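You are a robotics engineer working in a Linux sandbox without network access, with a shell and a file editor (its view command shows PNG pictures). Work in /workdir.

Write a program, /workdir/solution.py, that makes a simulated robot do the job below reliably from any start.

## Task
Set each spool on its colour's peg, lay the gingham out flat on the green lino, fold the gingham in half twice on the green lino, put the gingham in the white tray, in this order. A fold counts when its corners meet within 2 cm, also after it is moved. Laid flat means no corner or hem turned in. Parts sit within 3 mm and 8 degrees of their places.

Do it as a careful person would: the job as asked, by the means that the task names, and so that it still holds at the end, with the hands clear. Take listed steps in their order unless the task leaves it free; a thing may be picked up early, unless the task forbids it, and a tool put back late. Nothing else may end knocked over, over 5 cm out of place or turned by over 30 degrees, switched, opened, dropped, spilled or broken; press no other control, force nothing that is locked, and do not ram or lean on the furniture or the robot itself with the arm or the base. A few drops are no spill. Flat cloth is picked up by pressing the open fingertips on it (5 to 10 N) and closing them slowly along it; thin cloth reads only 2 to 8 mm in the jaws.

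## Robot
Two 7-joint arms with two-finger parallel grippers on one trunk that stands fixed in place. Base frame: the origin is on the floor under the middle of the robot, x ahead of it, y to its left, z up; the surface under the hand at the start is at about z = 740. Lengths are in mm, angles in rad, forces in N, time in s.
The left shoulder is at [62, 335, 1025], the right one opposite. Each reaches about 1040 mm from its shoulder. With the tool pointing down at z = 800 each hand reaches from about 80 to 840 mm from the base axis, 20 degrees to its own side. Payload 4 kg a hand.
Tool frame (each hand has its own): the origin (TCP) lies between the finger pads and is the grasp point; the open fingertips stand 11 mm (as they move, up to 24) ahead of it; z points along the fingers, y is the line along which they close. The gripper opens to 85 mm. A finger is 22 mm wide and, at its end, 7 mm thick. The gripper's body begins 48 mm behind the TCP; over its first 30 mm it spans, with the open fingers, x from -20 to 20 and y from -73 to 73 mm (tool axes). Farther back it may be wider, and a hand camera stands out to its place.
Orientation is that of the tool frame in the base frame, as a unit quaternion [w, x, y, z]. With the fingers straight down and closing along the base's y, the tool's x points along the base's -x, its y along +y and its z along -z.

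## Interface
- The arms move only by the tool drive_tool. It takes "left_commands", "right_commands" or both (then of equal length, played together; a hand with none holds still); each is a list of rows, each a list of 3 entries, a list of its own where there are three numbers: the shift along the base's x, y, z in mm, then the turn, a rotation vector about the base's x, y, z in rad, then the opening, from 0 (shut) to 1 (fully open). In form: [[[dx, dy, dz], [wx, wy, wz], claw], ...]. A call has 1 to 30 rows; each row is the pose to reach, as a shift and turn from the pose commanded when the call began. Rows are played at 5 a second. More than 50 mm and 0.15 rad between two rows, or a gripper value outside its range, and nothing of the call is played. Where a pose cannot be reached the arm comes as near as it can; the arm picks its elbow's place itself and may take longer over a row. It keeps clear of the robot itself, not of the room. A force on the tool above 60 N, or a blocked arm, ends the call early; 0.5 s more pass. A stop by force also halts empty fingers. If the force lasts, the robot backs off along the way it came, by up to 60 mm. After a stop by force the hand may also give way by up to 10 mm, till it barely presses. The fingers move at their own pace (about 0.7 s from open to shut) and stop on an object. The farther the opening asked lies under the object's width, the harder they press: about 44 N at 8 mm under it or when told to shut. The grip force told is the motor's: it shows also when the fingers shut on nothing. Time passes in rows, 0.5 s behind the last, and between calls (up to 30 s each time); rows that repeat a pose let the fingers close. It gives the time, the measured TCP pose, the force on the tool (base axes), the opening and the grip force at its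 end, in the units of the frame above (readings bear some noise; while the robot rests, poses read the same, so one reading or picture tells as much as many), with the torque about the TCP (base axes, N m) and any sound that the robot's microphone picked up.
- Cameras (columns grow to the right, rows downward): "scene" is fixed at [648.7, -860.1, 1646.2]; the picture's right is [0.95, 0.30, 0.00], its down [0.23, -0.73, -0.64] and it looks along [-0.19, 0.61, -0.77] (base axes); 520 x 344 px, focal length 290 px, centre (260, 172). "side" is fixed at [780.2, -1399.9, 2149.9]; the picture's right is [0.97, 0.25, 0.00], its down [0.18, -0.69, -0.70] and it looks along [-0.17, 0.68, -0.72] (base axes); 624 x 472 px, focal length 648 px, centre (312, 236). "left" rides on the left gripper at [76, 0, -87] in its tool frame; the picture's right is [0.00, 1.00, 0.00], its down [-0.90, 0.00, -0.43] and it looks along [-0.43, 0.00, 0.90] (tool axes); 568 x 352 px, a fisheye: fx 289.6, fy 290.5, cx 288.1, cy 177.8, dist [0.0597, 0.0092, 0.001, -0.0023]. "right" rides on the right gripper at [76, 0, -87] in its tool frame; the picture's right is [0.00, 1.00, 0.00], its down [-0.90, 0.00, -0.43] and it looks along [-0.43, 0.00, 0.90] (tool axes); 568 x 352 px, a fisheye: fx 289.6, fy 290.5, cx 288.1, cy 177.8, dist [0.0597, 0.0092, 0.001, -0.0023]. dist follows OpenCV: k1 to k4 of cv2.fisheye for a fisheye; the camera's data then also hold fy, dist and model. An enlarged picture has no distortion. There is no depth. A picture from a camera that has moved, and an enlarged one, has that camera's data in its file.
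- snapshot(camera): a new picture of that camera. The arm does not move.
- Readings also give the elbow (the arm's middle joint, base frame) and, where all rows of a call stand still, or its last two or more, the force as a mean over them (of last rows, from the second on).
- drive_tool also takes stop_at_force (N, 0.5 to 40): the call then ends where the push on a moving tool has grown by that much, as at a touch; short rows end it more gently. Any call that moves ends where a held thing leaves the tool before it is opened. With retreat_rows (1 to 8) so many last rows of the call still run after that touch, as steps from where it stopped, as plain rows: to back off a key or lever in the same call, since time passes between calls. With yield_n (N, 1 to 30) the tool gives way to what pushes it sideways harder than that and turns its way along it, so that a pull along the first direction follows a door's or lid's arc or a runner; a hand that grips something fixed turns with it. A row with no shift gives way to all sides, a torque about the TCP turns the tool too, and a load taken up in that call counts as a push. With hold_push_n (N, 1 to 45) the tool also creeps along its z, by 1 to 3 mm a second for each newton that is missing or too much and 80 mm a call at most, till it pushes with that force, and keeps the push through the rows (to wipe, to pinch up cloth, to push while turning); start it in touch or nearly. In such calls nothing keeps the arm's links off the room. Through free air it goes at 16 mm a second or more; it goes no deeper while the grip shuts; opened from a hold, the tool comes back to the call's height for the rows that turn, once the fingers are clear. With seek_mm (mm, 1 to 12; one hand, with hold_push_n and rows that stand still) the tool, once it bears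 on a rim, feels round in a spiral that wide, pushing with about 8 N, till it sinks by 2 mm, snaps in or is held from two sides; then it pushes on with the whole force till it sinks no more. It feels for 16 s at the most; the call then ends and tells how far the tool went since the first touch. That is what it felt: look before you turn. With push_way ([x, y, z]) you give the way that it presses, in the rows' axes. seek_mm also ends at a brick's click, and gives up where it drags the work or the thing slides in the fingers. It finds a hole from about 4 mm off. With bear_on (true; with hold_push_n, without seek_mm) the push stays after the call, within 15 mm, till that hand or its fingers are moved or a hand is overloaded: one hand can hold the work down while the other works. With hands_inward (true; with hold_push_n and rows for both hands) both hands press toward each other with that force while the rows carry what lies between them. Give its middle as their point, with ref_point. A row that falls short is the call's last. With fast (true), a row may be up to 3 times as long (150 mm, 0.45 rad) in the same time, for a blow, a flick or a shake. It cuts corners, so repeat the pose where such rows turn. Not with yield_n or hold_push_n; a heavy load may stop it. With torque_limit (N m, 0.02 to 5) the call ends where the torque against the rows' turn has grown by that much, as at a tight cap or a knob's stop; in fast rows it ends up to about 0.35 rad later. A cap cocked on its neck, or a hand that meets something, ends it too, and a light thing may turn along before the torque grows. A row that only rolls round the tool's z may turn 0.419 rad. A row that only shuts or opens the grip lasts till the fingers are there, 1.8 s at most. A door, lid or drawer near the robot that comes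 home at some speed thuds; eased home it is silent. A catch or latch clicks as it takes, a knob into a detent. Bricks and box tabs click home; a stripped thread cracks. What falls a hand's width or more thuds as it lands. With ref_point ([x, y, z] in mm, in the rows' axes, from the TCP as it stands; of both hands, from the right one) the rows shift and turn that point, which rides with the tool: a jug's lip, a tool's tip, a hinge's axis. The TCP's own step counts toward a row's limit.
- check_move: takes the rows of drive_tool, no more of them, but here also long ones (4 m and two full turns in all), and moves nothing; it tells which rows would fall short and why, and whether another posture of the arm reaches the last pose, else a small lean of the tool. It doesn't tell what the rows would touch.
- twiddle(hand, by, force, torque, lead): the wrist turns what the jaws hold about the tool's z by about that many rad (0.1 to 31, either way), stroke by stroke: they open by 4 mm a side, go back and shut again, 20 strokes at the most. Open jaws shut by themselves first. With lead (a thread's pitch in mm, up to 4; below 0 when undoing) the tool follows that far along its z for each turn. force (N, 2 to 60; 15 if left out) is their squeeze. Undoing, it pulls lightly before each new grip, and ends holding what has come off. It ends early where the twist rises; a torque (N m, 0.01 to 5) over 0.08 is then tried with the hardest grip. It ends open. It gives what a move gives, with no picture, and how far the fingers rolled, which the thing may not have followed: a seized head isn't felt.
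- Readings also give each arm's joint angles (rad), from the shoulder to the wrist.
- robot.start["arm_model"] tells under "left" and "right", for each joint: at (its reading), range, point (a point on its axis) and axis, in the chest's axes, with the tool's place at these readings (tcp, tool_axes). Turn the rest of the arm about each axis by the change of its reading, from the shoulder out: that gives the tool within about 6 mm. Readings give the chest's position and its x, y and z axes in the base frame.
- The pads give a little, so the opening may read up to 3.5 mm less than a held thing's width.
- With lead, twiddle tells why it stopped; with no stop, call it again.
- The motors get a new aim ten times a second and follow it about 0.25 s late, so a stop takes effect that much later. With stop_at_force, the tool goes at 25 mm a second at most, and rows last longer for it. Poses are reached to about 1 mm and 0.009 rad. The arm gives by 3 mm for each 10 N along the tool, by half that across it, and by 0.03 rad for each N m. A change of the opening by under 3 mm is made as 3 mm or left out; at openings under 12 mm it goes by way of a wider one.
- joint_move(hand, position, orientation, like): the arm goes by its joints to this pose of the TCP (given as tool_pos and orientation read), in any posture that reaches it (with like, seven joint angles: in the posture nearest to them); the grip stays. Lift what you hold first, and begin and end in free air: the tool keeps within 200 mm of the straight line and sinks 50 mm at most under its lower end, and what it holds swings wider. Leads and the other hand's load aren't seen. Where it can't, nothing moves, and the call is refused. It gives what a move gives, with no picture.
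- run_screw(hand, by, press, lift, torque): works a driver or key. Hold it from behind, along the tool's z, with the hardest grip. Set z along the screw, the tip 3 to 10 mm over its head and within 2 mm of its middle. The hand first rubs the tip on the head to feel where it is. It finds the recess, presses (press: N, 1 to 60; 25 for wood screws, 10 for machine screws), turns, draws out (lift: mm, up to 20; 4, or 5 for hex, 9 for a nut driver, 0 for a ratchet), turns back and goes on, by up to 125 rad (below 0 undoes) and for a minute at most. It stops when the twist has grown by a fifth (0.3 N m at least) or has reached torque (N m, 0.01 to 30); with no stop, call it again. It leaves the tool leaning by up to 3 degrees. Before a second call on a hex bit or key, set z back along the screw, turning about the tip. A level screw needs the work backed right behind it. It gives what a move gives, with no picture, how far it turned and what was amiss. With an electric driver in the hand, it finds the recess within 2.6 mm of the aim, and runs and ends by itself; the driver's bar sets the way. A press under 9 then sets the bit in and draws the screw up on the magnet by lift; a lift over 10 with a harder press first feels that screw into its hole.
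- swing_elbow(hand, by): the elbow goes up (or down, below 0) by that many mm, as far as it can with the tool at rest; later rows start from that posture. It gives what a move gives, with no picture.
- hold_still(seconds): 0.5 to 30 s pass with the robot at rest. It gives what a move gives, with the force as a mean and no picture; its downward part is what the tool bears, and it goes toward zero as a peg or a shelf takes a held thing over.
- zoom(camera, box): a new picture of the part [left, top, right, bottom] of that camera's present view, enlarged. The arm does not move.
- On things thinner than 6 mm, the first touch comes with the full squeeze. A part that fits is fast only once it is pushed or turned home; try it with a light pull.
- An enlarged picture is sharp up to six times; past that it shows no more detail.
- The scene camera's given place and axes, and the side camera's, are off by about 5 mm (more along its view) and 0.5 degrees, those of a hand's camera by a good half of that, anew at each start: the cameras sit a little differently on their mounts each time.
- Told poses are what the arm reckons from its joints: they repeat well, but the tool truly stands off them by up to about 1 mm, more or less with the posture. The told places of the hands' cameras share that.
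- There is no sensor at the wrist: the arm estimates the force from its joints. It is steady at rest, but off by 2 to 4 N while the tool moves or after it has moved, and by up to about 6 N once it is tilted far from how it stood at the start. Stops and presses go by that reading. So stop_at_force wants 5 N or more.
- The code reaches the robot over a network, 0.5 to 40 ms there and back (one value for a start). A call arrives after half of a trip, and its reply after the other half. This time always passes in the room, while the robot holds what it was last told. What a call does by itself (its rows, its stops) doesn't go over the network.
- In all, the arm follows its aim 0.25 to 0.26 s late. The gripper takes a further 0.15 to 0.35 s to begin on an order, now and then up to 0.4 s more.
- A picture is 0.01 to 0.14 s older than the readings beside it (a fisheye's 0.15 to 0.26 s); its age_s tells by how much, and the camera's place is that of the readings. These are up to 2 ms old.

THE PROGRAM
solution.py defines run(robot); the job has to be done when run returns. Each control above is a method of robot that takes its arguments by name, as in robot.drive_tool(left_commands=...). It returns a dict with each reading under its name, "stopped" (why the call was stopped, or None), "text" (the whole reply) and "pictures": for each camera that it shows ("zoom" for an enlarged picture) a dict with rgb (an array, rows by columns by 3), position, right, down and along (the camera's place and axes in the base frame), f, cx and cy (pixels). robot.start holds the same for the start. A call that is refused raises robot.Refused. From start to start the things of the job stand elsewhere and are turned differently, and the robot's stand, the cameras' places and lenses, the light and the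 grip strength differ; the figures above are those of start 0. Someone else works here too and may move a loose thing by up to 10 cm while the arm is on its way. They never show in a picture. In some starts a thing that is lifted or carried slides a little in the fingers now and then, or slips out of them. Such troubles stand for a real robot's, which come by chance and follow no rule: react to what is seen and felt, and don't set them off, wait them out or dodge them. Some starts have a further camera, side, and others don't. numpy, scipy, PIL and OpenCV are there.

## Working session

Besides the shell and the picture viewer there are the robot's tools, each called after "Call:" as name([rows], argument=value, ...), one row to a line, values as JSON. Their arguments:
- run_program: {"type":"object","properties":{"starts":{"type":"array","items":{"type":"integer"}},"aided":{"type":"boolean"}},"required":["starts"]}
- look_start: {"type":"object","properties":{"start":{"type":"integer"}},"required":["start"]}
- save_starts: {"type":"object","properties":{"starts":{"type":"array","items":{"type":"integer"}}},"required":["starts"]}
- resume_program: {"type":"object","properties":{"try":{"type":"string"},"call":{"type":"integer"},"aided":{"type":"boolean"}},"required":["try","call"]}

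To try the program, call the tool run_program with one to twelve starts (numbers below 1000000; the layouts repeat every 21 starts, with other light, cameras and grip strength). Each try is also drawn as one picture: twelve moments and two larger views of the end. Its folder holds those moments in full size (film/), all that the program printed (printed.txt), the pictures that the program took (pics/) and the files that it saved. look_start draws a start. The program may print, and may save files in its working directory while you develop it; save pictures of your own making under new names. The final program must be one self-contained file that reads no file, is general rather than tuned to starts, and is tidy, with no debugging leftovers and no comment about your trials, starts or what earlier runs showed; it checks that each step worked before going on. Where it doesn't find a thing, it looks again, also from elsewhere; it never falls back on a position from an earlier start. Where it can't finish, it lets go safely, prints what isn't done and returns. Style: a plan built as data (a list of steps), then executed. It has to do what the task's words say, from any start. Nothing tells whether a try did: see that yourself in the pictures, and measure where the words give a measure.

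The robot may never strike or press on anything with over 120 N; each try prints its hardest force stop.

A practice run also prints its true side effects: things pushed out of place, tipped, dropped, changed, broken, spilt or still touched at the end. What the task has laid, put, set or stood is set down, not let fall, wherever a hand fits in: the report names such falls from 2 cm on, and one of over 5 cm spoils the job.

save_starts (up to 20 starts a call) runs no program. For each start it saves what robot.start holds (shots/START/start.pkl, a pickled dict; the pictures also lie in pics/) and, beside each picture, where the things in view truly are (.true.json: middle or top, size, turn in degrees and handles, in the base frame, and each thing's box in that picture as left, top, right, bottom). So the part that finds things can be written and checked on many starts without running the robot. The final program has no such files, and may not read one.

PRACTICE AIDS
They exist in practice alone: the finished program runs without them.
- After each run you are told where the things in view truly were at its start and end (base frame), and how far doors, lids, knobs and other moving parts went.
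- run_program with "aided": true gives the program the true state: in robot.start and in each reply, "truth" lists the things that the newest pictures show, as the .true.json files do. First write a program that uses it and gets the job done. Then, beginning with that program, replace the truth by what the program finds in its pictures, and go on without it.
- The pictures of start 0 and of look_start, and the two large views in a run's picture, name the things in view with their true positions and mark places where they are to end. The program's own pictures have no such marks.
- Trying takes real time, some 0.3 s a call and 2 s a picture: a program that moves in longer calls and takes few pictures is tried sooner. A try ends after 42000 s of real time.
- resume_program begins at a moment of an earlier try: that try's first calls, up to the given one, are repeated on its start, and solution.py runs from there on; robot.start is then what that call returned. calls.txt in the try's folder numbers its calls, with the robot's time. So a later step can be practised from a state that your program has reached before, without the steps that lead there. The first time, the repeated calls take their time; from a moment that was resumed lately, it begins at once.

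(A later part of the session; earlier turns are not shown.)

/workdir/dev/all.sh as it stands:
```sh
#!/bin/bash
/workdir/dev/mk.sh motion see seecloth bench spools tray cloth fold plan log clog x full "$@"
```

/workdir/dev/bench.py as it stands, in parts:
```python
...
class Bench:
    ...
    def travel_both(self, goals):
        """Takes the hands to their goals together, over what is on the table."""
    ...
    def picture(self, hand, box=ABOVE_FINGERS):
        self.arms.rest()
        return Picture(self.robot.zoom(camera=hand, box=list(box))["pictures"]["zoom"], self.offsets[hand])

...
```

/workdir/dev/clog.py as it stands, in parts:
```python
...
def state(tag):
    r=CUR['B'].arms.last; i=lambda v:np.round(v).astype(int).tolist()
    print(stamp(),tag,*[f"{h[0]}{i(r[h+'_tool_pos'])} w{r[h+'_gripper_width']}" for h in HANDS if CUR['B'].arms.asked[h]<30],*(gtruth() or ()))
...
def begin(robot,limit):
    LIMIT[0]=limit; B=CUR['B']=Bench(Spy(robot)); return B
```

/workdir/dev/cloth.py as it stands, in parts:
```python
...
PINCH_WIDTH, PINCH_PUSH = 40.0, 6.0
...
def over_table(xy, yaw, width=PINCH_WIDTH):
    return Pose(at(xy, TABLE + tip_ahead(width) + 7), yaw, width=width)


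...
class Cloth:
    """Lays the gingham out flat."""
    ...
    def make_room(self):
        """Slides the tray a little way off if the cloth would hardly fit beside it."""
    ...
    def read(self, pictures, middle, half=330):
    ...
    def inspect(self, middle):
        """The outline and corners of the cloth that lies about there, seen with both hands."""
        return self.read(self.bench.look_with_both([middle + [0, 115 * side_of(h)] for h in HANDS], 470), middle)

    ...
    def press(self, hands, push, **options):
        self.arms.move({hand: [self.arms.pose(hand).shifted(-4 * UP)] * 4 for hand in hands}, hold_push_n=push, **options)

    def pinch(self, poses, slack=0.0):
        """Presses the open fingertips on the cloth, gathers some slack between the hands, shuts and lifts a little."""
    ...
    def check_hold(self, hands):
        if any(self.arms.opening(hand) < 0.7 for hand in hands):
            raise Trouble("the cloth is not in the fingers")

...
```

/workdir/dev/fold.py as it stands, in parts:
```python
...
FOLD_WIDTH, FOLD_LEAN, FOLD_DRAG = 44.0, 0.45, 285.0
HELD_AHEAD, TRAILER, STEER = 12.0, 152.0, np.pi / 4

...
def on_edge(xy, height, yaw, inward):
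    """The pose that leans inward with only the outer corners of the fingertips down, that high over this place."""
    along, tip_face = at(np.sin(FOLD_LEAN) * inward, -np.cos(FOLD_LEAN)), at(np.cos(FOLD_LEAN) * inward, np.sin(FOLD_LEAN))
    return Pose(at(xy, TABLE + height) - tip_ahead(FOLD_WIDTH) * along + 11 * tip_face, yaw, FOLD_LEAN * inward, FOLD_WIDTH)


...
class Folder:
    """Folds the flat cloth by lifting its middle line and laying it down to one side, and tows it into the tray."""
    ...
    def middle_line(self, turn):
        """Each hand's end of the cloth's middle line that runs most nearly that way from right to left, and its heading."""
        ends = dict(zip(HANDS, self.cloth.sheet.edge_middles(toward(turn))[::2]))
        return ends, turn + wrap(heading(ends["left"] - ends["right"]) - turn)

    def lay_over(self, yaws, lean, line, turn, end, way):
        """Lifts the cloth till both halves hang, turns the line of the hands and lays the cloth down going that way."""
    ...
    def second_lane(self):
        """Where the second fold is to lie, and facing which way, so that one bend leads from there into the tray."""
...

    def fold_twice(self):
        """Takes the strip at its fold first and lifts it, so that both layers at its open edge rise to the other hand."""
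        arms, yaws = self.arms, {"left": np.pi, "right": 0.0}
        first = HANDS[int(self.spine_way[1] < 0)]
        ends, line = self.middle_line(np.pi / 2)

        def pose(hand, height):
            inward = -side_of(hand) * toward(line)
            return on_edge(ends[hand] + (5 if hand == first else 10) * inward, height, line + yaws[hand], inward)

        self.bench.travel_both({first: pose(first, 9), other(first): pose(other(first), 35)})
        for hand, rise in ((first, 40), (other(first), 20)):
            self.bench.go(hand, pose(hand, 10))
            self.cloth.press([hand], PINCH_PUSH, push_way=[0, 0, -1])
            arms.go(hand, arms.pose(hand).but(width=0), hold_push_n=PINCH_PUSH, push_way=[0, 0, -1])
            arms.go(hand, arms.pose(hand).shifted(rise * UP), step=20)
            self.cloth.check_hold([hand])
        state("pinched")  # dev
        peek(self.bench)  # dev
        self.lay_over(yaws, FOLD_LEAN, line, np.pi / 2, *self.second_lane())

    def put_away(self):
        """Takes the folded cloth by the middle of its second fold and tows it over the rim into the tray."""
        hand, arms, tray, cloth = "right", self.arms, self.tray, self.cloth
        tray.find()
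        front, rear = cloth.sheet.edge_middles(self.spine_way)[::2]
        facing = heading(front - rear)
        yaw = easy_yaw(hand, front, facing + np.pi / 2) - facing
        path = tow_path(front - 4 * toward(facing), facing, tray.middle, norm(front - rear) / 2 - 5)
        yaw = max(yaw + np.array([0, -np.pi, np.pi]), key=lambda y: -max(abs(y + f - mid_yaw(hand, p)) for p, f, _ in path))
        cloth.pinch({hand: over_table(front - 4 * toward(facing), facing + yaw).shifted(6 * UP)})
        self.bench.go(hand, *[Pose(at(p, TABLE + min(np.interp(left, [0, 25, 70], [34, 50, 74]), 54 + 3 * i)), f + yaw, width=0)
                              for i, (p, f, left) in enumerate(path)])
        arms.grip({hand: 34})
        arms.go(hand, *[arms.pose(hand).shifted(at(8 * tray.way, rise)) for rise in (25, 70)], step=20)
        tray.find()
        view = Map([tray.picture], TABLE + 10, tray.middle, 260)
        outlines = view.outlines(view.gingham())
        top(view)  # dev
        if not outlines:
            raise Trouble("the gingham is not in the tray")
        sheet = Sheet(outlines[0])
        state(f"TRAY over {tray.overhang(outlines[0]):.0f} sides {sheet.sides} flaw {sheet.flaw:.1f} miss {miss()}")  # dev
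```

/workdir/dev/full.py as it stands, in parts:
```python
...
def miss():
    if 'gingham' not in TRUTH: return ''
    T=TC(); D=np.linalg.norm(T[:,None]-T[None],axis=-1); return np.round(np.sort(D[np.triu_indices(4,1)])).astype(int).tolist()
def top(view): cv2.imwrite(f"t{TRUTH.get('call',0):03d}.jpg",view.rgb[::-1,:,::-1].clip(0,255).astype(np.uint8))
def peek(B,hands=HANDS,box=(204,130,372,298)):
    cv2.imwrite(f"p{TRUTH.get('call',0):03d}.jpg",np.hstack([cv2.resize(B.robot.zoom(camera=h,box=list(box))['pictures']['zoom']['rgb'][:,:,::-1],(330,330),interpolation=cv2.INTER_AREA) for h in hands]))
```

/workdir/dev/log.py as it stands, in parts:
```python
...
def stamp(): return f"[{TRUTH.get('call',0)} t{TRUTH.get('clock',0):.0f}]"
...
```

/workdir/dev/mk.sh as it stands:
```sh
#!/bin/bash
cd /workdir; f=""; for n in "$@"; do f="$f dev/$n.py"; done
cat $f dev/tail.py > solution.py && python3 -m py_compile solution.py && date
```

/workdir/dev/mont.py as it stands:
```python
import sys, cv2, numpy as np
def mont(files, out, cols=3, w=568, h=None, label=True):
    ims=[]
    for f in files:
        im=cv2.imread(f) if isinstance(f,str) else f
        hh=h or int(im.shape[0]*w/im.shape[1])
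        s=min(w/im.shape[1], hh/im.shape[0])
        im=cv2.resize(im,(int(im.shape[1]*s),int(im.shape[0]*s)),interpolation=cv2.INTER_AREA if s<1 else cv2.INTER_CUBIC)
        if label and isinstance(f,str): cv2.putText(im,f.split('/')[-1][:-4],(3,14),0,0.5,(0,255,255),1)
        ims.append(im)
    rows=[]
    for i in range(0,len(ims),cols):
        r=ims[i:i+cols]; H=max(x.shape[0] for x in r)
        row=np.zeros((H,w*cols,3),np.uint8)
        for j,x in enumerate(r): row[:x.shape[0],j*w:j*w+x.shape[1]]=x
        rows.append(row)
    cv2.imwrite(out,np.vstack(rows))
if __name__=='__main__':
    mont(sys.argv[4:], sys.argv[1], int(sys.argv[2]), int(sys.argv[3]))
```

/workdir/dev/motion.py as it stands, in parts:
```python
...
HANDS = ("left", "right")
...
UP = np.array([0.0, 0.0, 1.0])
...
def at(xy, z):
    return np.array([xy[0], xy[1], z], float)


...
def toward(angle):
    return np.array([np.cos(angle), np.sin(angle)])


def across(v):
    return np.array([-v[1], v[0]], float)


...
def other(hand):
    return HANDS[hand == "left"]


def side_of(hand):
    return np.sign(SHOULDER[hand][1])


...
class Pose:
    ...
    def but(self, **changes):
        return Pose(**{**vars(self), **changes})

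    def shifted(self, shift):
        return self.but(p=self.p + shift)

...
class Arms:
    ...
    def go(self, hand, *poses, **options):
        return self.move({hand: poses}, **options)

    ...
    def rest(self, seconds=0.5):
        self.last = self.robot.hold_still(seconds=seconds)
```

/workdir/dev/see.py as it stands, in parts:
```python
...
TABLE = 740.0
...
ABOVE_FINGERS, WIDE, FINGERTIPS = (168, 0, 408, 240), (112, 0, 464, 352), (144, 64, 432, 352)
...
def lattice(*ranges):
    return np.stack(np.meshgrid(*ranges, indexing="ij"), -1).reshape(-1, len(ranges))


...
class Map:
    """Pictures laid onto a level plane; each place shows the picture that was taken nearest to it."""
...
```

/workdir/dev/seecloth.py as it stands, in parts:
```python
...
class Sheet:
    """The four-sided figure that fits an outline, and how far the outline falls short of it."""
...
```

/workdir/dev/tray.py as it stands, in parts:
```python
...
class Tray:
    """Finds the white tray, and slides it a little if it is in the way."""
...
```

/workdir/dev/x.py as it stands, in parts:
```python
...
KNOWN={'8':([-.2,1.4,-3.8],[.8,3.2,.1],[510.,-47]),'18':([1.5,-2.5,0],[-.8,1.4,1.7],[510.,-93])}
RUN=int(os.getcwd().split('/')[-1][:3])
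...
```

```bash
cd /workdir && cut -c1-250 runs/066_start8/log.txt; python3 dev/mont.py view/m.png 4 330 $(ls runs/066_start8/[vpt][0-9]*.jpg | awk -F/ '{print substr($3,2) " " $0}' | sort | cut -d' ' -f2)
```

```text
[0 t242] == look the table over
[21 t283] == make room on the lino
[31 t298] place [510. -47.] (np.float64(-267.0), np.float64(173.0)) 308.0 780
[35 t306] tray [ 481.2 -429.6] -73.48563387018115 {'name': 'white tray', 'centre': [476.0, -430.0, 755.0], 'size': [260.0, 260.0, 30.0], 'yaw': -73.0, 'tilt': 0, 'foot_top_z': [740.0, 770.0]}
[35 t306] == lay the gingham out flat
[40 t313] see [([700, 127], 0.82, 3), ([331, 135], 0.81, 2), ([701, -225], 0.81, 4), ([330, -219], 0.76, 3)] 0.98
  sheet [377.3 352.7 373.1 349.3] 4.7 1.015
[40 t313] == fold the gingham in half
[44 t325] pinched l[691, -48, 784] w2.8 r[338, -44, 788] w2.8 [[332, 116, 741], [328, -203, 743], [704, -209, 741], [707, 106, 746]] 0.91
[47 t331] hang l[683, -235, 962] w2.8 r[332, -240, 963] w2.8 [[326, -233, 774], [330, -237, 775], [704, -251, 784], [691, -217, 784]] 0.09
[55 t343] see [([704, 63], 0.8, 174), ([324, -116], 0.78, 1), ([703, -113], 0.76, 4), ([317, 58], 0.42, 173)] 0.51
[55 t343] FOLD deeper [ 0.7 -2. ] broader [5.5 6.7] flaw 4.3 miss [5, 6, 374, 376, 377, 379] [[323, -115, 741], [325, -118, 744], [702, -116, 742], [699, -111, 741]] 0.51
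[55 t343] == fold it in half again
[64 t363] pinched l[510, 53, 804] w2.8 r[513, -106, 785] w4.0 [[341, -101, 741], [357, -111, 744], [674, -111, 742], [681, -99, 741]] 0.43
[69 t370] hang l[724, 144, 977] w2.8 r[722, -18, 978] w4.0 [[718, -23, 777], [715, -33, 796], [748, -40, 796], [725, -17, 780]] 0.06
[77 t384] see [([422, 147], 0.82, 251), ([412, -23], 0.81, 179), ([618, 140], 0.23, 163)] 0.26
[77 t384] FOLD deeper [ 5.3 11.4] broader [-1.2  4. ] flaw 12.1 miss [4, 12, 20, 22, 27, 30] [[614, -26, 741], [590, -39, 741], [601, -40, 745], [615, -23, 743]] 0.26
[77 t384] == put the gingham in the tray
[85 t401] pinched r[421, 62, 788] w0.0 [[606, -23, 741], [583, -37, 741], [585, -39, 744], [606, -19, 743]] 0.27
could not put the gingham in the tray: the cloth is not in the fingers
[90 t414] == lay the gingham out flat
[95 t420] see [([407, 149], 0.83, 256), ([400, -29], 0.62, 183), ([603, 145], 0.41, 164), ([607, -16], 0.05, 3)] 0.27
  sheet [210.4 182.2 193.7 183.9] 14.9 0.282
[99 t429]  close [([411, 148], 0.77, 252)] 
[103 t439] pinched l[419, 102, 790] w2.0 [[604, -22, 741], [580, -36, 741], [575, -34, 746], [603, -17, 743]] 0.25
[106 t451] trailed l[676, 158, 800] w2.0 [[418, 50, 741], [484, 76, 742], [549, 23, 775], [583, -4, 741]] 0.29
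[109 t456] see [([419, 53], 0.82, 3), ([585, -28], 0.05, 24)] 0.3
  next [584.8 -28. ] 0.05 207
[112 t461]  close [([694, -17], 0.05, 112)] 
[116 t466] pinched l[675, 158, 800] w2.0 r[559, 12, 788] w4.0 [[431, 25, 741], [493, 62, 743], [559, 14, 764], [566, 4, 741]] 0.27
  stretch 195 4.2
[118 t473] taut l[204, 50, 1126] w2.0 r[203, -144, 1125] w3.6 [[137, -128, 982], [172, -13, 895], [206, -144, 1104], [200, -142, 1075]] 0.12
[119 t478] laid l[673, 47, 800] w2.0 r[673, -142, 799] w3.6 [[553, -133, 750], [477, -28, 743], [676, -141, 777], [658, -147, 754]] 0.32
[121 t481] released [[553, -133, 744], [477, -28, 743], [679, -138, 767], [664, -137, 749]] 0.35
[126 t487] see [([568, -171], 0.79, 40), ([476, -31], 0.78, 3), ([486, 39], 0.28, 68), ([731, -141], 0.1, 52)] 0.35
  sheet [170.1 213.2 289.1 226.8] 27.9 0.358
[130 t498]  close [([570, -177], 0.78, 47)] 
[134 t508] pinched r[607, -150, 787] w2.8 [[568, -129, 756], [475, -41, 743], [670, -140, 766], [661, -140, 747]] 0.33
[137 t522] trailed r[676, -202, 799] w2.4 [[669, -243, 758], [601, -122, 741], [501, -28, 741], [478, -3, 767]] 0.28
[140 t526] see [([625, -127], 0.07, 24)] 0.28
  next [484.6  15.9] 0.01 290
[143 t532]  close [([602, -100], 0.06, 22)] 
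[147 t539] pinched l[514, -11, 786] w11.6 r[675, -202, 800] w2.4 [[669, -243, 759], [602, -122, 741], [506, -25, 747], [485, -4, 765]] 0.27
  stretch 251 3.4
[149 t545] taut l[206, 78, 1126] w4.4 r[205, -173, 1126] w2.8 [[171, -193, 1083], [196, -159, 807], [222, 78, 875], [197, 96, 1108]] 0.13
[150 t551] laid l[672, 76, 798] w4.0 r[672, -170, 798] w2.8 [[636, -194, 761], [383, -187, 741], [483, 57, 741], [666, 96, 780]] 0.64
[152 t553] released [[645, -208, 743], [383, -187, 741], [483, 57, 741], [658, 116, 761]] 0.67
[157 t559] see [([382, -183], 0.8, 4), ([691, -212], 0.36, 46), ([708, 88], 0.14, 57)] 0.67
  sheet [316.3 321.2 270.  298. ] 19.2 0.698
[160 t564]  close [([682, -69], 0.07, 144)] 
[162 t565]  close [([696, -215], 0.37, 51)] 
[167 t576] pinched l[679, 26, 786] w4.8 r[682, -150, 788] w6.4 [[641, -168, 763], [392, -188, 741], [486, 55, 741], [666, 86, 760]] 0.62
  stretch 200 -0.5
[169 t582] taut l[205, 53, 1125] w4.8 r[206, -147, 1125] w6.4 [[163, -163, 1102], [193, -136, 801], [183, 47, 849], [192, 84, 1040]] 0.16
[170 t588] laid l[673, 54, 800] w4.8 r[672, -147, 799] w6.4 [[626, -153, 774], [381, -171, 741], [452, 49, 741], [645, 86, 741]] 0.62
[171 t589] lowered l[680, 29, 770] w5.2 r[680, -124, 771] w6.8 [[634, -133, 751], [387, -169, 741], [458, 51, 741], [656, 73, 762]] 0.58
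[174 t593] smoothed [[641, -196, 746], [387, -165, 741], [459, 52, 741], [635, 102, 744]] 0.63
[179 t599] see [([386, -162], 0.79, 3), ([689, -206], 0.53, 49)] 0.63
  sheet [318.4 281.8 275.6 295.2] 21.1 0.659
[182 t605]  close [([400, -50], 0.12, 115)] 
[184 t606]  close [([389, -166], 0.8, 2)] 
[189 t618] pinched l[424, 39, 788] w2.4 r[407, -101, 788] w2.8 [[639, -196, 746], [390, -127, 741], [476, 32, 742], [636, 102, 744]] 0.59
  stretch 160 2.1
[191 t624] taut l[780, 33, 1126] w2.4 r[779, -127, 1125] w2.8 [[829, -178, 804], [796, -96, 1075], [810, -14, 989], [793, 85, 809]] 0.16
[192 t630] laid l[349, 30, 801] w2.4 r[351, -125, 800] w3.6 [[682, -197, 741], [355, -132, 741], [438, -3, 742], [644, 100, 741]] 0.71
[193 t631] lowered l[340, 16, 766] w2.4 r[339, -109, 768] w2.8 [[673, -200, 741], [346, -141, 741], [431, -6, 741], [633, 102, 741]] 0.69
[196 t636] smoothed [[675, -198, 741], [341, -181, 741], [414, 0, 741], [633, 102, 741]] 0.77
[201 t642] see [([677, -195], 0.84, 4), ([330, -180], 0.13, 11), ([329, 68], 0.13, 109), ([635, 126], 0.05, 24)] 0.77
  sheet [361.8 320.3 338.3 282.9] 25.2 0.797
[204 t648]  close [([632, 124], 0.05, 22)] 
[206 t649]  close [([679, -198], 0.82, 4)] 
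[211 t660] pinched l[653, 61, 786] w2.4 r[669, -131, 788] w2.4 [[683, -162, 741], [343, -183, 741], [414, 0, 741], [645, 60, 748]] 0.72
  stretch 218 -0.3
[213 t666] taut l[206, 62, 1125] w2.4 r[206, -156, 1125] w2.4 [[219, -192, 1081], [178, -178, 790], [227, 71, 803], [201, 57, 1083]] 0.18
[214 t673] laid l[673, 61, 801] w2.4 r[671, -156, 799] w2.4 [[685, -181, 741], [338, -214, 741], [410, 43, 741], [669, 54, 760]] 0.76
[215 t674] lowered l[679, 38, 768] w2.4 r[680, -131, 770] w2.4 [[694, -172, 741], [350, -216, 741], [415, 42, 741], [667, 38, 742]] 0.72
[218 t678] smoothed [[684, -227, 742], [347, -213, 741], [417, 41, 741], [667, 66, 744]] 0.82
[223 t684] see [([686, -222], 0.78, 5), ([338, -210], 0.29, 10), ([699, 65], 0.06, 32)] 0.82
  sheet [357.  311.2 351.2 306.6] 24.4 0.834
[226 t690]  close [([690, -93], 0.09, 134)] 
[228 t691]  close [([689, -227], 0.78, 5)] 
[233 t702] pinched l[680, 0, 787] w4.0 r[683, -160, 786] w2.8 [[697, -178, 741], [357, -217, 741], [420, 40, 741], [671, 44, 742]] 0.75
  stretch 169 1.8
  stretch 170 3.8
[236 t710] taut l[205, 37, 1126] w3.6 r[205, -132, 1126] w3.2 [[224, -150, 1074], [192, -149, 793], [238, 78, 780], [195, 4, 1039]] 0.13
[237 t715] laid l[672, 36, 798] w3.2 r[672, -130, 797] w2.8 [[687, -148, 741], [342, -169, 749], [325, 52, 741], [625, 36, 741]] 0.68
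[238 t717] lowered l[682, 16, 770] w3.2 r[682, -108, 771] w3.2 [[694, -142, 745], [351, -166, 748], [338, 57, 741], [633, 34, 741]] 0.65
[241 t721] smoothed [[690, -201, 741], [351, -165, 749], [338, 56, 741], [634, 67, 741]] 0.74
[246 t727] see [([343, -171], 0.78, 10), ([691, -196], 0.77, 5), ([345, 113], 0.64, 58)] 0.74
  sheet [350.1 266.6 362.2 290. ] 9.5 0.766
[249 t733]  close [([353, 115], 0.23, 61)] 
[251 t734]  close [([350, -175], 0.71, 10)] 
[256 t746] pinched l[351, 48, 788] w4.0 r[358, -108, 788] w2.4 [[686, -201, 741], [348, -123, 746], [336, 47, 762], [632, 67, 743]] 0.69
  stretch 181 -0.8
[258 t752] taut l[780, 43, 1125] w4.0 r[779, -138, 1126] w2.4 [[833, -192, 808], [810, -114, 1073], [780, 35, 1096], [816, 33, 838]] 0.1
[259 t757] laid l[348, 44, 799] w4.0 r[348, -137, 799] w2.4 [[683, -208, 743], [360, -118, 751], [332, 41, 773], [639, 75, 747]] 0.71
[260 t758] lowered l[340, 20, 770] w4.0 r[340, -115, 769] w2.4 [[673, -210, 743], [357, -122, 743], [324, 17, 743], [630, 75, 747]] 0.66
[263 t763] smoothed [[680, -205, 745], [355, -167, 746], [319, 42, 741], [629, 75, 747]] 0.76
[268 t769] see [([681, -201], 0.69, 4), ([336, 99], 0.5, 59), ([326, -166], 0.14, 29), ([661, 108], 0.1, 46)] 0.76
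  sheet [355.7 295.1 347.4 291.1] 33.3 0.785
[271 t775]  close [([653, 101], 0.06, 36)] 
[273 t776]  close [([683, -205], 0.77, 3)] 
[278 t789] pinched l[660, 35, 787] w9.2 r[673, -139, 786] w2.4 [[684, -169, 741], [355, -167, 746], [321, 41, 741], [636, 52, 748]] 0.71
  stretch 197 2.0
[280 t795] taut l[206, 52, 1125] w9.2 r[205, -145, 1125] w2.4 [[215, -171, 1072], [175, -140, 798], [219, 78, 776], [193, 24, 1059]] 0.12
[281 t801] laid l[672, 50, 800] w9.2 r[672, -146, 799] w2.4 [[682, -166, 741], [335, -172, 748], [325, 66, 741], [626, 50, 743]] 0.74
[282 t802] lowered l[681, 29, 768] w8.8 r[680, -122, 769] w2.4 [[691, -160, 745], [342, -172, 747], [334, 70, 741], [634, 45, 744]] 0.72
[285 t806] smoothed [[683, -215, 743], [341, -170, 748], [334, 69, 741], [641, 86, 745]] 0.81
[290 t812] see [([685, -211], 0.83, 5), ([336, 119], 0.71, 50), ([333, -176], 0.6, 10), ([673, 107], 0.04, 38)] 0.81
  sheet [356.4 304.  359.1 296.7] 7.4 0.831
[293 t818]  close [([341, 120], 0.75, 51)] 
[295 t820]  close [([341, -180], 0.5, 10)] 
[300 t831] pinched l[347, 53, 788] w4.4 r[347, -113, 789] w2.4 [[677, -215, 742], [338, -131, 745], [338, 52, 762], [637, 85, 744]] 0.74
  stretch 187 -0.3
[302 t837] taut l[779, 47, 1126] w4.4 r[780, -141, 1125] w2.4 [[819, -199, 805], [805, -121, 1089], [784, 40, 1100], [802, 43, 848]] 0.11
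[303 t843] laid l[351, 44, 800] w4.0 r[350, -138, 800] w2.4 [[682, -218, 743], [353, -129, 752], [341, 43, 773], [625, 73, 752]] 0.72
[304 t844] lowered l[338, 26, 768] w3.6 r[338, -120, 768] w2.4 [[671, -220, 743], [348, -133, 742], [329, 26, 742], [618, 76, 751]] 0.71
[307 t848] smoothed [[674, -222, 744], [337, -189, 779], [314, 30, 741], [616, 72, 750]] 0.8
[312 t854] see [([665, -230], 0.79, 3), ([642, 84], 0.07, 34), ([308, 78], 0.06, 56)] 0.81
  sheet [362.8 318.  353.  292.1] 14.1 0.832
[315 t860]  close [([639, 89], 0.15, 34)] 
[317 t861]  close [([667, -233], 0.8, 3)] 
[322 t873] pinched l[648, 22, 785] w2.8 r[658, -166, 786] w2.8 [[669, -198, 741], [331, -198, 748], [312, 25, 741], [618, 54, 749]] 0.76
  stretch 209 4.2
[324 t880] taut l[205, 58, 1125] w2.8 r[205, -151, 1125] w3.2 [[226, -177, 1083], [170, -148, 790], [198, 91, 779], [202, 38, 1054]] 0.13
[325 t885] laid l[671, 56, 800] w2.8 r[670, -151, 799] w3.2 [[681, -172, 741], [334, -176, 749], [323, 64, 741], [630, 62, 747]] 0.76
[326 t887] lowered l[680, 36, 768] w2.8 r[681, -130, 769] w2.8 [[689, -170, 742], [341, -176, 748], [332, 68, 741], [637, 52, 745]] 0.73
[329 t891] smoothed [[687, -212, 742], [341, -175, 749], [332, 67, 741], [640, 92, 747]] 0.81
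[334 t897] see [([689, -209], 0.81, 4), ([335, 117], 0.63, 50), ([332, -178], 0.59, 10), ([680, 113], 0.12, 45)] 0.81
  sheet [357.7 305.3 357.5 299.7] 6.9 0.837
[337 t903]  close [([338, 118], 0.72, 51)] 
[339 t904]  close [([340, -183], 0.45, 8)] 
[344 t916] pinched l[344, 51, 788] w3.6 r[347, -117, 788] w2.8 [[680, -209, 741], [339, -137, 748], [342, 48, 752], [621, 91, 746]] 0.73
  stretch 188 0.6
[346 t922] taut l[779, 48, 1125] w3.6 r[780, -140, 1126] w2.8 [[817, -186, 800], [802, -120, 1091], [791, 37, 1088], [816, 34, 859]] 0.12
[347 t928] laid l[350, 44, 801] w3.2 r[350, -140, 800] w3.2 [[681, -206, 743], [350, -134, 752], [333, 36, 765], [615, 82, 748]] 0.68
[348 t929] lowered l[339, 28, 770] w3.2 r[338, -122, 767] w2.8 [[668, -207, 743], [343, -135, 742], [329, 34, 741], [607, 84, 747]] 0.67
[351 t933] smoothed [[673, -206, 745], [343, -177, 746], [316, 51, 741], [607, 82, 750]] 0.76
[356 t939] see [([674, -202], 0.72, 4), ([322, -185], 0.66, 22), ([323, 104], 0.37, 53), ([639, 103], 0.05, 39)] 0.76
  sheet [360.2 294.  350.5 283.7] 14.8 0.788
[359 t945]  close [([637, 102], 0.04, 36)] 
[361 t946]  close [([677, -206], 0.77, 4)] 
[366 t958] pinched l[657, 39, 786] w2.4 r[671, -138, 787] w2.4 [[684, -167, 741], [351, -178, 747], [324, 53, 741], [619, 50, 748]] 0.71
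  stretch 202 -0.3
[368 t965] taut l[205, 54, 1125] w2.4 r[206, -148, 1124] w2.4 [[217, -180, 1075], [176, -154, 797], [202, 84, 779], [195, 37, 1047]] 0.13
[369 t971] laid l[672, 54, 798] w2.4 r[671, -148, 798] w2.4 [[685, -176, 746], [345, -180, 749], [329, 62, 741], [632, 59, 747]] 0.74
[370 t973] lowered l[680, 30, 769] w2.4 r[680, -124, 770] w2.4 [[693, -163, 745], [351, -180, 748], [339, 66, 741], [641, 47, 745]] 0.71
[373 t977] smoothed [[689, -220, 741], [348, -178, 749], [340, 65, 741], [646, 90, 746]] 0.81
[378 t983] see [([691, -217], 0.81, 3), ([342, 115], 0.7, 50), ([339, -181], 0.57, 9)] 0.81
  sheet [359.1 308.4 354.2 295.6] 7.8 0.833
[381 t989]  close [([344, 116], 0.7, 51)] 
[383 t990]  close [([347, -185], 0.44, 7)] 
[388 t1001] pinched l[352, 49, 789] w3.6 r[351, -118, 788] w2.4 [[682, -217, 741], [344, -136, 747], [351, 44, 753], [632, 89, 745]] 0.74
  stretch 191 1.2
[390 t1008] taut l[780, 49, 1124] w4.0 r[779, -142, 1126] w2.4 [[822, -187, 803], [804, -124, 1089], [797, 38, 1092], [827, 62, 850]] 0.11
[391 t1013] laid l[350, 47, 802] w3.6 r[350, -142, 799] w2.4 [[688, -200, 742], [353, -136, 752], [350, 39, 765], [627, 87, 747]] 0.72
[392 t1016] lowered l[338, 28, 768] w3.2 r[340, -121, 769] w2.4 [[678, -204, 742], [347, -138, 742], [335, 36, 741], [619, 88, 748]] 0.7
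[395 t1020] smoothed [[683, -201, 743], [346, -186, 747], [323, 74, 742], [621, 87, 747]] 0.79
[400 t1026] see [([684, -198], 0.74, 4), ([325, -190], 0.68, 21), ([321, 92], 0.09, 18), ([661, 103], 0.06, 43)] 0.79
  sheet [360.1 303.7 352.2 299.1] 16.0 0.822
[403 t1032]  close [([656, 103], 0.11, 38)] 
[405 t1033]  close [([687, -201], 0.79, 4)] 
[410 t1044] pinched l[660, 36, 785] w2.8 r[674, -134, 786] w2.4 [[686, -166, 741], [349, -186, 748], [322, 71, 742], [628, 62, 755]] 0.74
  stretch 194 2.6
[412 t1051] taut l[205, 50, 1125] w2.8 r[206, -144, 1126] w2.4 [[218, -170, 1074], [163, -151, 798], [174, 99, 784], [191, 63, 1072]] 0.15
[413 t1056] laid l[671, 50, 799] w2.8 r[672, -144, 799] w2.4 [[682, -163, 741], [336, -169, 749], [326, 76, 741], [624, 63, 747]] 0.74
[414 t1058] lowered l[681, 27, 769] w2.8 r[680, -121, 769] w2.4 [[689, -160, 744], [340, -169, 748], [335, 81, 741], [636, 52, 744]] 0.71
[417 t1062] smoothed [[686, -205, 743], [339, -166, 748], [334, 81, 741], [637, 88, 746]] 0.8
could not lay the gingham out flat: the gingham does not lie flat
[421 t1071] == lay the gingham out flat
[426 t1078] see [([687, -202], 0.83, 4), ([329, -172], 0.71, 11), ([333, 124], 0.66, 43), ([684, 106], 0.12, 50)] 0.8
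  sheet [359.7 299.  358.9 295.6] 8.0 0.826
[429 t1084]  close [([340, 125], 0.59, 45)] 
[431 t1085]  close [([337, -176], 0.63, 10)] 
[436 t1093] pinched l[346, 58, 788] w4.4 r[345, -109, 788] w2.4 [[679, -203, 743], [337, -127, 747], [346, 53, 751], [628, 88, 746]] 0.72
  stretch 192 -2.0
[438 t1099] taut l[780, 49, 1124] w4.4 r[780, -143, 1125] w2.4 [[819, -191, 805], [800, -125, 1085], [795, 34, 1091], [820, 57, 847]] 0.11
[439 t1104] laid l[348, 49, 800] w4.4 r[348, -143, 800] w2.4 [[684, -210, 742], [351, -137, 753], [345, 39, 760], [627, 78, 743]] 0.73
[440 t1106] lowered l[340, 25, 769] w4.4 r[340, -119, 769] w2.4 [[675, -212, 742], [343, -127, 742], [340, 34, 741], [620, 79, 743]] 0.7
[443 t1110] smoothed [[679, -209, 745], [340, -182, 744], [329, 79, 741], [620, 78, 744]] 0.79
[448 t1116] see [([681, -206], 0.76, 4), ([325, -192], 0.47, 18), ([665, 102], 0.16, 51), ([322, 90], 0.09, 13)] 0.79
  sheet [359.3 296.6 350.9 297.1] 11.4 0.811
[451 t1122]  close [([664, 102], 0.2, 50)] 
[453 t1123]  close [([683, -210], 0.79, 4)] 
[458 t1134] pinched l[662, 34, 786] w2.8 r[674, -143, 786] w2.8 [[684, -173, 741], [342, -184, 745], [327, 76, 742], [625, 48, 747]] 0.73
  stretch 195 3.0
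[460 t1141] taut l[205, 51, 1126] w2.8 r[206, -144, 1126] w2.8 [[228, -165, 1081], [184, -142, 784], [200, 91, 774], [203, 43, 1060]] 0.11
[461 t1146] laid l[672, 48, 799] w2.8 r[671, -142, 797] w2.8 [[681, -164, 741], [333, -169, 746], [321, 78, 741], [622, 49, 748]] 0.73
[462 t1148] lowered l[680, 22, 769] w2.8 r[680, -117, 770] w2.8 [[689, -155, 743], [339, -169, 745], [333, 84, 741], [630, 43, 747]] 0.7
[465 t1152] smoothed [[685, -207, 742], [338, -166, 746], [333, 84, 741], [633, 82, 748]] 0.79
[470 t1158] see [([687, -203], 0.81, 4), ([329, -172], 0.64, 11), ([335, 126], 0.55, 42), ([673, 101], 0.08, 44)] 0.79
  sheet [357.3 295.3 355.7 297.2] 7.4 0.814
[473 t1164]  close [([342, 127], 0.49, 44)] 
[475 t1165]  close [([335, -176], 0.56, 11)] 
[480 t1176] pinched l[346, 60, 788] w4.4 r[346, -110, 789] w2.8 [[678, -208, 741], [338, -126, 745], [335, 59, 773], [632, 83, 747]] 0.72
  stretch 194 -1.2
[482 t1183] taut l[780, 50, 1125] w4.4 r[780, -144, 1126] w2.8 [[812, -187, 799], [803, -125, 1097], [778, 46, 1107], [820, 70, 840]] 0.11
[483 t1188] laid l[348, 50, 799] w4.4 r[347, -144, 799] w2.8 [[675, -212, 741], [344, -131, 753], [336, 51, 784], [632, 82, 747]] 0.7
[484 t1189] lowered l[340, 27, 768] w4.4 r[341, -120, 769] w2.8 [[664, -212, 741], [338, -125, 743], [329, 27, 754], [625, 83, 746]] 0.66
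[487 t1194] smoothed [[665, -212, 743], [335, -159, 744], [327, 68, 748], [625, 82, 746]] 0.74
[492 t1200] see [([322, -173], 0.75, 19), ([666, -208], 0.71, 4), ([332, 113], 0.48, 45)] 0.74
  sheet [357.1 283.6 345.5 276.1] 13.4 0.76
[495 t1206]  close [([338, 113], 0.59, 47)] 
[497 t1207]  close [([330, -178], 0.75, 20)] 
[502 t1218] pinched l[340, 47, 789] w4.0 r[341, -112, 789] w3.6 [[661, -211, 742], [337, -119, 746], [327, 47, 776], [621, 82, 746]] 0.68
  stretch 181 1.8
[504 t1224] taut l[780, 44, 1125] w3.6 r[780, -137, 1125] w4.0 [[878, -138, 817], [802, -129, 1069], [776, 41, 1107], [824, 52, 866]] 0.11
[505 t1230] laid l[349, 44, 799] w3.6 r[348, -139, 800] w2.4 [[686, -167, 742], [351, -124, 748], [335, 45, 786], [622, 83, 743]] 0.65
[506 t1231] lowered l[339, 19, 768] w3.6 r[340, -114, 768] w2.4 [[676, -179, 741], [337, -120, 741], [326, 20, 755], [611, 85, 743]] 0.63
[509 t1235] smoothed [[680, -181, 742], [337, -174, 743], [315, 64, 747], [612, 84, 745]] 0.74
[514 t1241] see [([326, -186], 0.57, 16), ([680, -178], 0.47, 3), ([328, 104], 0.25, 42), ([654, 106], 0.11, 47)] 0.74
  sheet [361.4 270.6 342.1 288.2] 9.3 0.758
[517 t1248]  close [([651, 100], 0.2, 42)] 
[519 t1249]  close [([684, -181], 0.65, 4)] 
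[524 t1261] pinched l[657, 33, 785] w2.4 r[673, -115, 786] w2.8 [[683, -128, 741], [340, -176, 744], [316, 62, 748], [621, 69, 747]] 0.68
  stretch 174 0.5
[526 t1267] taut l[205, 40, 1125] w2.4 r[205, -134, 1125] w2.8 [[214, -142, 1077], [162, -139, 803], [153, 61, 782], [198, 54, 1044]] 0.14
[527 t1272] laid l[672, 40, 799] w2.4 r[672, -134, 799] w2.8 [[678, -138, 748], [329, -158, 745], [316, 51, 747], [628, 27, 746]] 0.63
[528 t1274] lowered l[680, 16, 769] w2.4 r[681, -109, 770] w2.8 [[685, -136, 741], [340, -160, 744], [328, 58, 748], [632, 22, 744]] 0.6
[531 t1278] smoothed [[675, -165, 742], [341, -160, 744], [330, 58, 748], [635, 50, 743]] 0.65
[536 t1284] see [([337, -172], 0.77, 13), ([689, 75], 0.61, 59), ([339, 108], 0.38, 50)] 0.65
  sheet [351.8 199.8 362.  282.4] 5.0 0.666
[539 t1290]  close [([344, 108], 0.32, 52)] 
[541 t1292]  close [([343, -178], 0.77, 18)] 
[546 t1300] pinched l[345, 41, 788] w3.6 r[350, -110, 788] w2.4 [[675, -166, 741], [339, -117, 746], [336, 40, 774], [634, 50, 742]] 0.59
  stretch 176 -0.8
[548 t1308] taut l[780, 41, 1126] w3.6 r[779, -135, 1126] w2.4 [[808, -185, 806], [797, -106, 1073], [781, 37, 1110], [812, 42, 837]] 0.11
[549 t1314] laid l[348, 41, 798] w3.6 r[348, -135, 799] w2.4 [[667, -205, 741], [348, -119, 748], [340, 41, 785], [637, 53, 743]] 0.66
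[550 t1315] lowered l[340, 17, 769] w3.6 r[340, -110, 769] w2.4 [[654, -210, 741], [332, -117, 741], [331, 16, 756], [630, 54, 743]] 0.61
[553 t1320] smoothed [[654, -208, 741], [330, -159, 742], [324, 60, 748], [630, 54, 742]] 0.7
[558 t1326] see [([323, -176], 0.77, 18), ([681, 73], 0.64, 54), ([654, -205], 0.61, 3)] 0.7
  sheet [353.4 249.6 349.  270.9] 4.5 0.715
[561 t1332]  close [([675, 72], 0.59, 49)] 
[563 t1333]  close [([658, -209], 0.46, 4)] 
[568 t1345] pinched l[665, 6, 786] w2.4 r[665, -143, 786] w2.8 [[664, -165, 745], [331, -160, 742], [327, 57, 748], [631, 17, 743]] 0.63
  stretch 174 -0.9
[570 t1352] taut l[204, 40, 1125] w2.4 r[204, -134, 1125] w2.8 [[208, -148, 1078], [186, -149, 807], [172, 56, 782], [207, 32, 1047]] 0.12
[571 t1358] laid l[672, 40, 799] w2.4 r[672, -134, 800] w2.8 [[676, -149, 752], [339, -163, 744], [322, 61, 751], [629, 28, 747]] 0.63
[572 t1360] lowered l[680, 16, 770] w2.4 r[679, -110, 769] w2.8 [[685, -137, 741], [344, -163, 743], [331, 67, 750], [634, 20, 746]] 0.61
[575 t1364] smoothed [[680, -195, 741], [346, -162, 744], [330, 67, 750], [631, 34, 745]] 0.69
[580 t1370] see [([344, -177], 0.75, 15), ([336, 109], 0.35, 43), ([698, 48], 0.22, 68)] 0.69
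  sheet [346.3 222.6 366.4 289.6] 7.0 0.702
[583 t1376]  close [([341, 111], 0.44, 45)] 
[585 t1377]  close [([350, -183], 0.76, 21)] 
[590 t1389] pinched l[346, 44, 789] w4.0 r[356, -116, 789] w2.4 [[680, -195, 741], [346, -118, 746], [334, 42, 775], [631, 34, 745]] 0.62
  stretch 185 -1.8
[592 t1395] taut l[780, 46, 1125] w3.6 r[779, -140, 1125] w2.4 [[818, -188, 809], [799, -108, 1071], [777, 42, 1108], [819, 55, 848]] 0.13
[593 t1400] laid l[348, 45, 798] w3.6 r[348, -140, 799] w2.4 [[673, -216, 741], [344, -118, 749], [336, 46, 785], [635, 60, 746]] 0.68
[594 t1401] lowered l[340, 21, 770] w4.0 r[340, -116, 769] w2.4 [[661, -215, 741], [337, -111, 741], [328, 21, 756], [627, 61, 746]] 0.64
[597 t1406] smoothed [[659, -215, 741], [329, -159, 743], [324, 67, 748], [627, 61, 746]] 0.71
[602 t1412] see [([326, -179], 0.74, 20), ([333, 107], 0.42, 41), ([677, 77], 0.31, 52)] 0.71
  sheet [348.9 261.5 351.3 266.1] 8.8 0.721
[605 t1417]  close [([673, 77], 0.33, 49)] 
[607 t1418]  close [] 
[612 t1430] pinched l[664, 11, 783] w2.4 r[663, -156, 786] w3.6 [[663, -178, 744], [329, -159, 743], [326, 64, 749], [634, 49, 747]] 0.66
  stretch 182 1.8
  stretch 183 2.2
  stretch 183 3.3
[616 t1439] taut l[205, 44, 1125] w2.4 r[205, -139, 1126] w4.0 [[223, -152, 1081], [176, -144, 790], [174, 70, 774], [199, 19, 1043]] 0.11
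[617 t1444] laid l[672, 43, 798] w2.4 r[671, -137, 798] w3.6 [[686, -133, 750], [332, -148, 744], [322, 77, 755], [625, 43, 744]] 0.67
[618 t1446] lowered l[679, 17, 769] w2.4 r[680, -111, 770] w3.6 [[688, -108, 741], [340, -149, 744], [333, 84, 753], [632, 40, 741]] 0.63
[621 t1450] smoothed [[693, -162, 741], [343, -148, 744], [334, 84, 753], [632, 74, 744]] 0.71
[626 t1456] see [([338, -163], 0.77, 16), ([698, -174], 0.6, 12), ([340, 125], 0.36, 41), ([678, 100], 0.07, 52)] 0.71
  sheet [348.4 242.3 361.4 285. ] 4.4 0.729
[629 t1462]  close [([345, 126], 0.39, 43)] 
[631 t1463]  close [([345, -170], 0.75, 22)] 
[636 t1475] pinched l[349, 60, 789] w8.4 r[355, -103, 789] w2.4 [[690, -163, 741], [345, -101, 748], [335, 60, 773], [632, 74, 744]] 0.65
  stretch 188 -1.2
[638 t1482] taut l[780, 47, 1126] w8.4 r[780, -141, 1125] w2.4 [[815, -188, 801], [792, -115, 1071], [779, 46, 1109], [823, 56, 825]] 0.12
[639 t1488] laid l[349, 44, 800] w8.4 r[348, -139, 800] w2.4 [[683, -191, 749], [344, -114, 748], [372, 13, 755], [647, 83, 743]] 0.71
[640 t1489] lowered l[340, 25, 768] w8.4 r[340, -119, 768] w2.4 [[677, -191, 745], [333, -117, 741], [370, 6, 744], [638, 87, 743]] 0.69
[643 t1494] smoothed [[678, -191, 746], [329, -158, 744], [348, 52, 745], [638, 87, 743]] 0.77
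[648 t1500] see [([321, -180], 0.73, 23), ([333, 103], 0.68, 53), ([682, -202], 0.38, 11)] 0.77
  sheet [355.2 292.4 356.8 284.1] 14.1 0.792
ABORT
```

```bash
cd /workdir
python3 dev/mont.py view/m.png 4 330 $(ls runs/066_start8/[vpt][0-9]*.jpg | awk -F/ '{print substr($3,2) " " $0}' | sort | cut -d' ' -f2 | sed -n '2,5p;7p;9,15p')
```

```text
(no output)
```

View /workdir/view/m.png

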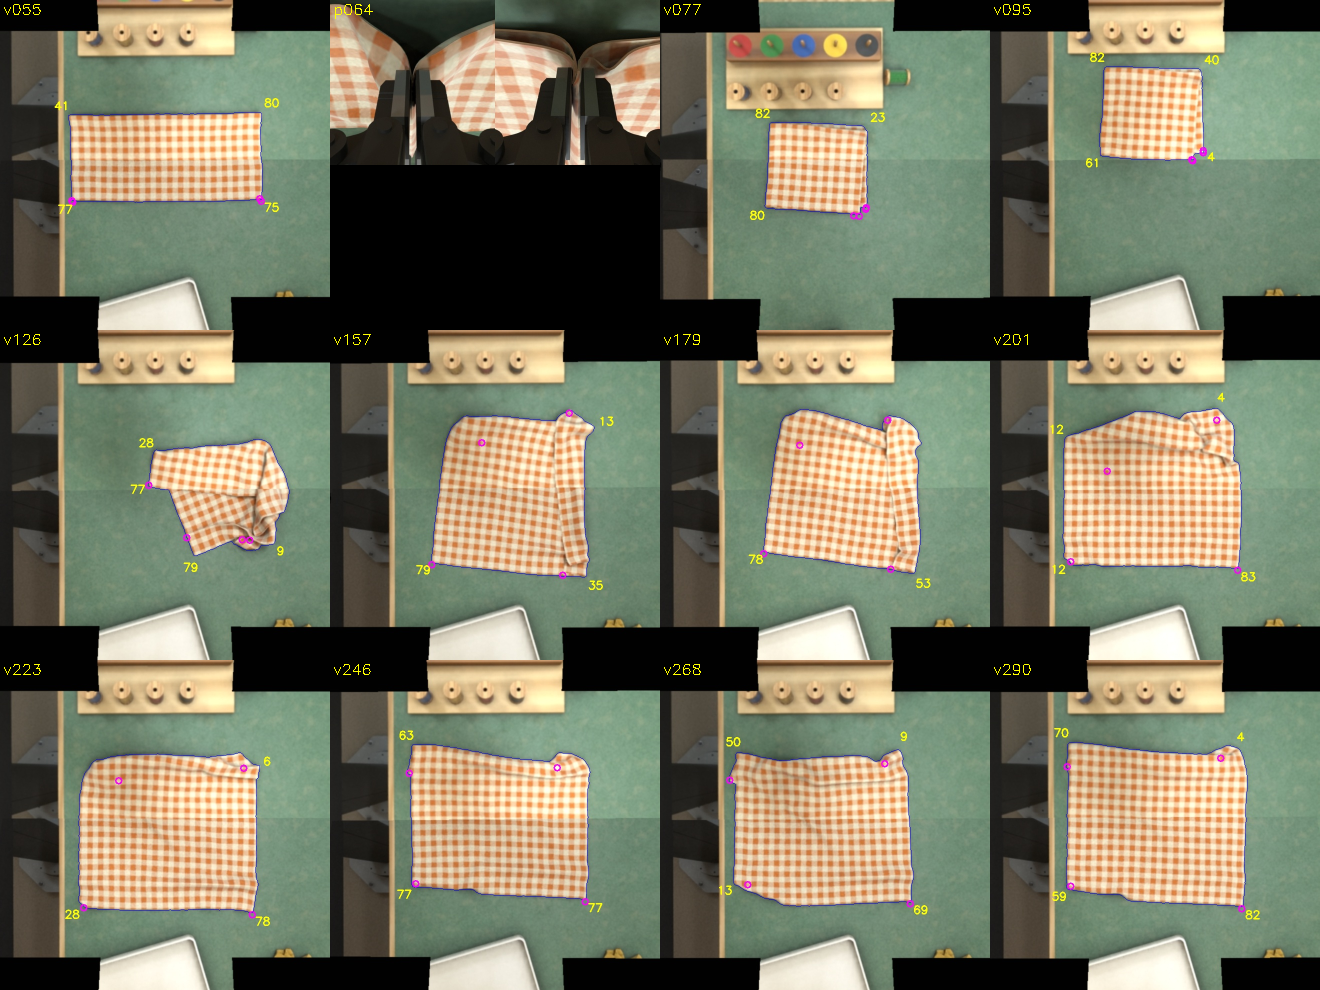

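```bash
cd /workdir
python3 - <<'E'
f='/workdir/dev/fold.py'; t=open(f).read()
a,z=t.index('    def fold_twice(self):'),t.index('    def put_away(self):')
t=t[:a]+'''    def pinch_edge(self, hand, xy, yaw, inward):
        arms = self.arms
        self.bench.go(hand, on_edge(xy, 25, yaw, inward), on_edge(xy, 10, yaw, inward))
        self.cloth.press([hand], PINCH_PUSH, push_way=[0, 0, -1])
        peek(self.bench, [hand])  # dev
        arms.go(hand, arms.pose(hand).but(width=0), hold_push_n=PINCH_PUSH, push_way=[0, 0, -1])
        arms.go(hand, arms.pose(hand).shifted(RISE * UP), step=20)
        self.cloth.check_hold([hand])

    def fold_twice(self):
        """One hand draws the strip's upper layer back at the fold, so that the other can pinch the lower hem up into it."""
        arms, yaws = self.arms, {"left": np.pi, "right": 0.0}
        first = HANDS[int(self.spine_way[1] < 0)]
        second, (ends, line) = other(first), self.middle_line(np.pi / 2)
        back = side_of(first) * toward(line)
        self.bench.travel_both({first: on_edge(ends[first] - INSIDE * back, 25, line + yaws[first], -back),
                                second: on_edge(ends[second], 70, line + yaws[second], back)})
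        self.pinch_edge(first, ends[first] - INSIDE * back, line + yaws[first], -back)
        self.bench.go(first, arms.pose(first).shifted(at(PULL * back, 0)))
        view = Map([self.bench.picture(second, FINGERTIPS)], TABLE + 2, ends[second], 45, 0.5)
        top(view)  # dev
        places = ends[second] + lattice(np.arange(-20, 30, 0.5), np.linspace(-18, 18, 13)) @ np.array([back, across(back)])
        hem = -20 + 0.5 * np.argmax(view.at(view.warmth > 0.11, places).reshape(-1, 13).mean(1) > 0.5)
        state(f"hem {hem}")  # dev
        self.pinch_edge(second, ends[second] + (hem + 4) * back, line + yaws[second], back)
        state("pinched")  # dev
        peek(self.bench)  # dev
        self.lay_over(yaws, FOLD_LEAN, line, np.pi / 2, *self.second_lane())

'''+t[z:]
t=t.replace('HELD_AHEAD, TRAILER','INSIDE, PULL, RISE, TILT = 22, 14, 15, 0.15\nHELD_AHEAD, TRAILER',1)
t=t.replace('''        cloth.pinch({hand: over_table(front - 4 * toward(facing), facing + yaw).shifted(6 * UP)})
''','''        cloth.pinch({hand: over_table(front - 4 * toward(facing), facing + yaw).shifted(at(TILT * 22 * toward(facing), 6))
                    .but(lean=-TILT * toward(facing))})
        peek(self.bench, [hand])  # dev
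''')
open(f,'w').write(t)
E
cat > dev/e34.py <<'E'
def run(robot):
    global INSIDE,PULL,RISE,TILT
    B=begin(robot,3000); l,r,p=KNOWN[os.getcwd().split('start')[-1]]; B.offsets={'left':np.array(l),'right':np.array(r)}
    T=Tray(B); C=Cloth(B,T); F=Folder(C,T); B.arms.rest(); C.make_room()
    C.sheet=Sheet(C.inspect(np.array([515.,-30]))[0]); F.spine_way=toward(np.pi/2); state(f'strip {C.sheet.sides}')
    INSIDE,PULL,RISE,TILT=VAR.get(RUN,(22,14,15,0.15))
    F.fold_twice(); F.put_away()
VAR={}
E
cat > dev/r.sh <<'E'
#!/bin/bash
# short logs and pictures of runs
cd /workdir; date; F=""
for r in "$@"; do echo "-- $r"; grep -E "strip|hem|pinched|hang|FOLD|TRAY|Trouble|could|Error|NOT OK" runs/${r}_start*/log.txt | cut -c1-190 | head -14
F="$F $(ls runs/${r}_start*/[vpt][0-9]*.jpg | awk -F/ '{print substr($3,2) " " $0}' | sort | cut -d' ' -f2 | tail -n +2 | head -10)"; done
python3 - $F <<'P'
import cv2,numpy as np,sys
T=[]
for f in sys.argv[1:]:
    i=cv2.imread(f)
    if '/v' in f: i=i[170:-170,170:-170]
    for k in range(round(i.shape[1]/i.shape[0])): T.append(cv2.resize(i[:,k*i.shape[0]:(k+1)*i.shape[0]],(240,240),interpolation=cv2.INTER_AREA))
n=8; T+=[T[0]*0]*(-len(T)%n); cv2.imwrite('view/m.png',np.vstack([np.hstack(T[i:i+n]) for i in range(0,len(T),n)]))
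P
E
chmod +x dev/r.sh; dev/all.sh e34
```

```text
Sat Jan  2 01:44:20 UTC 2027
```

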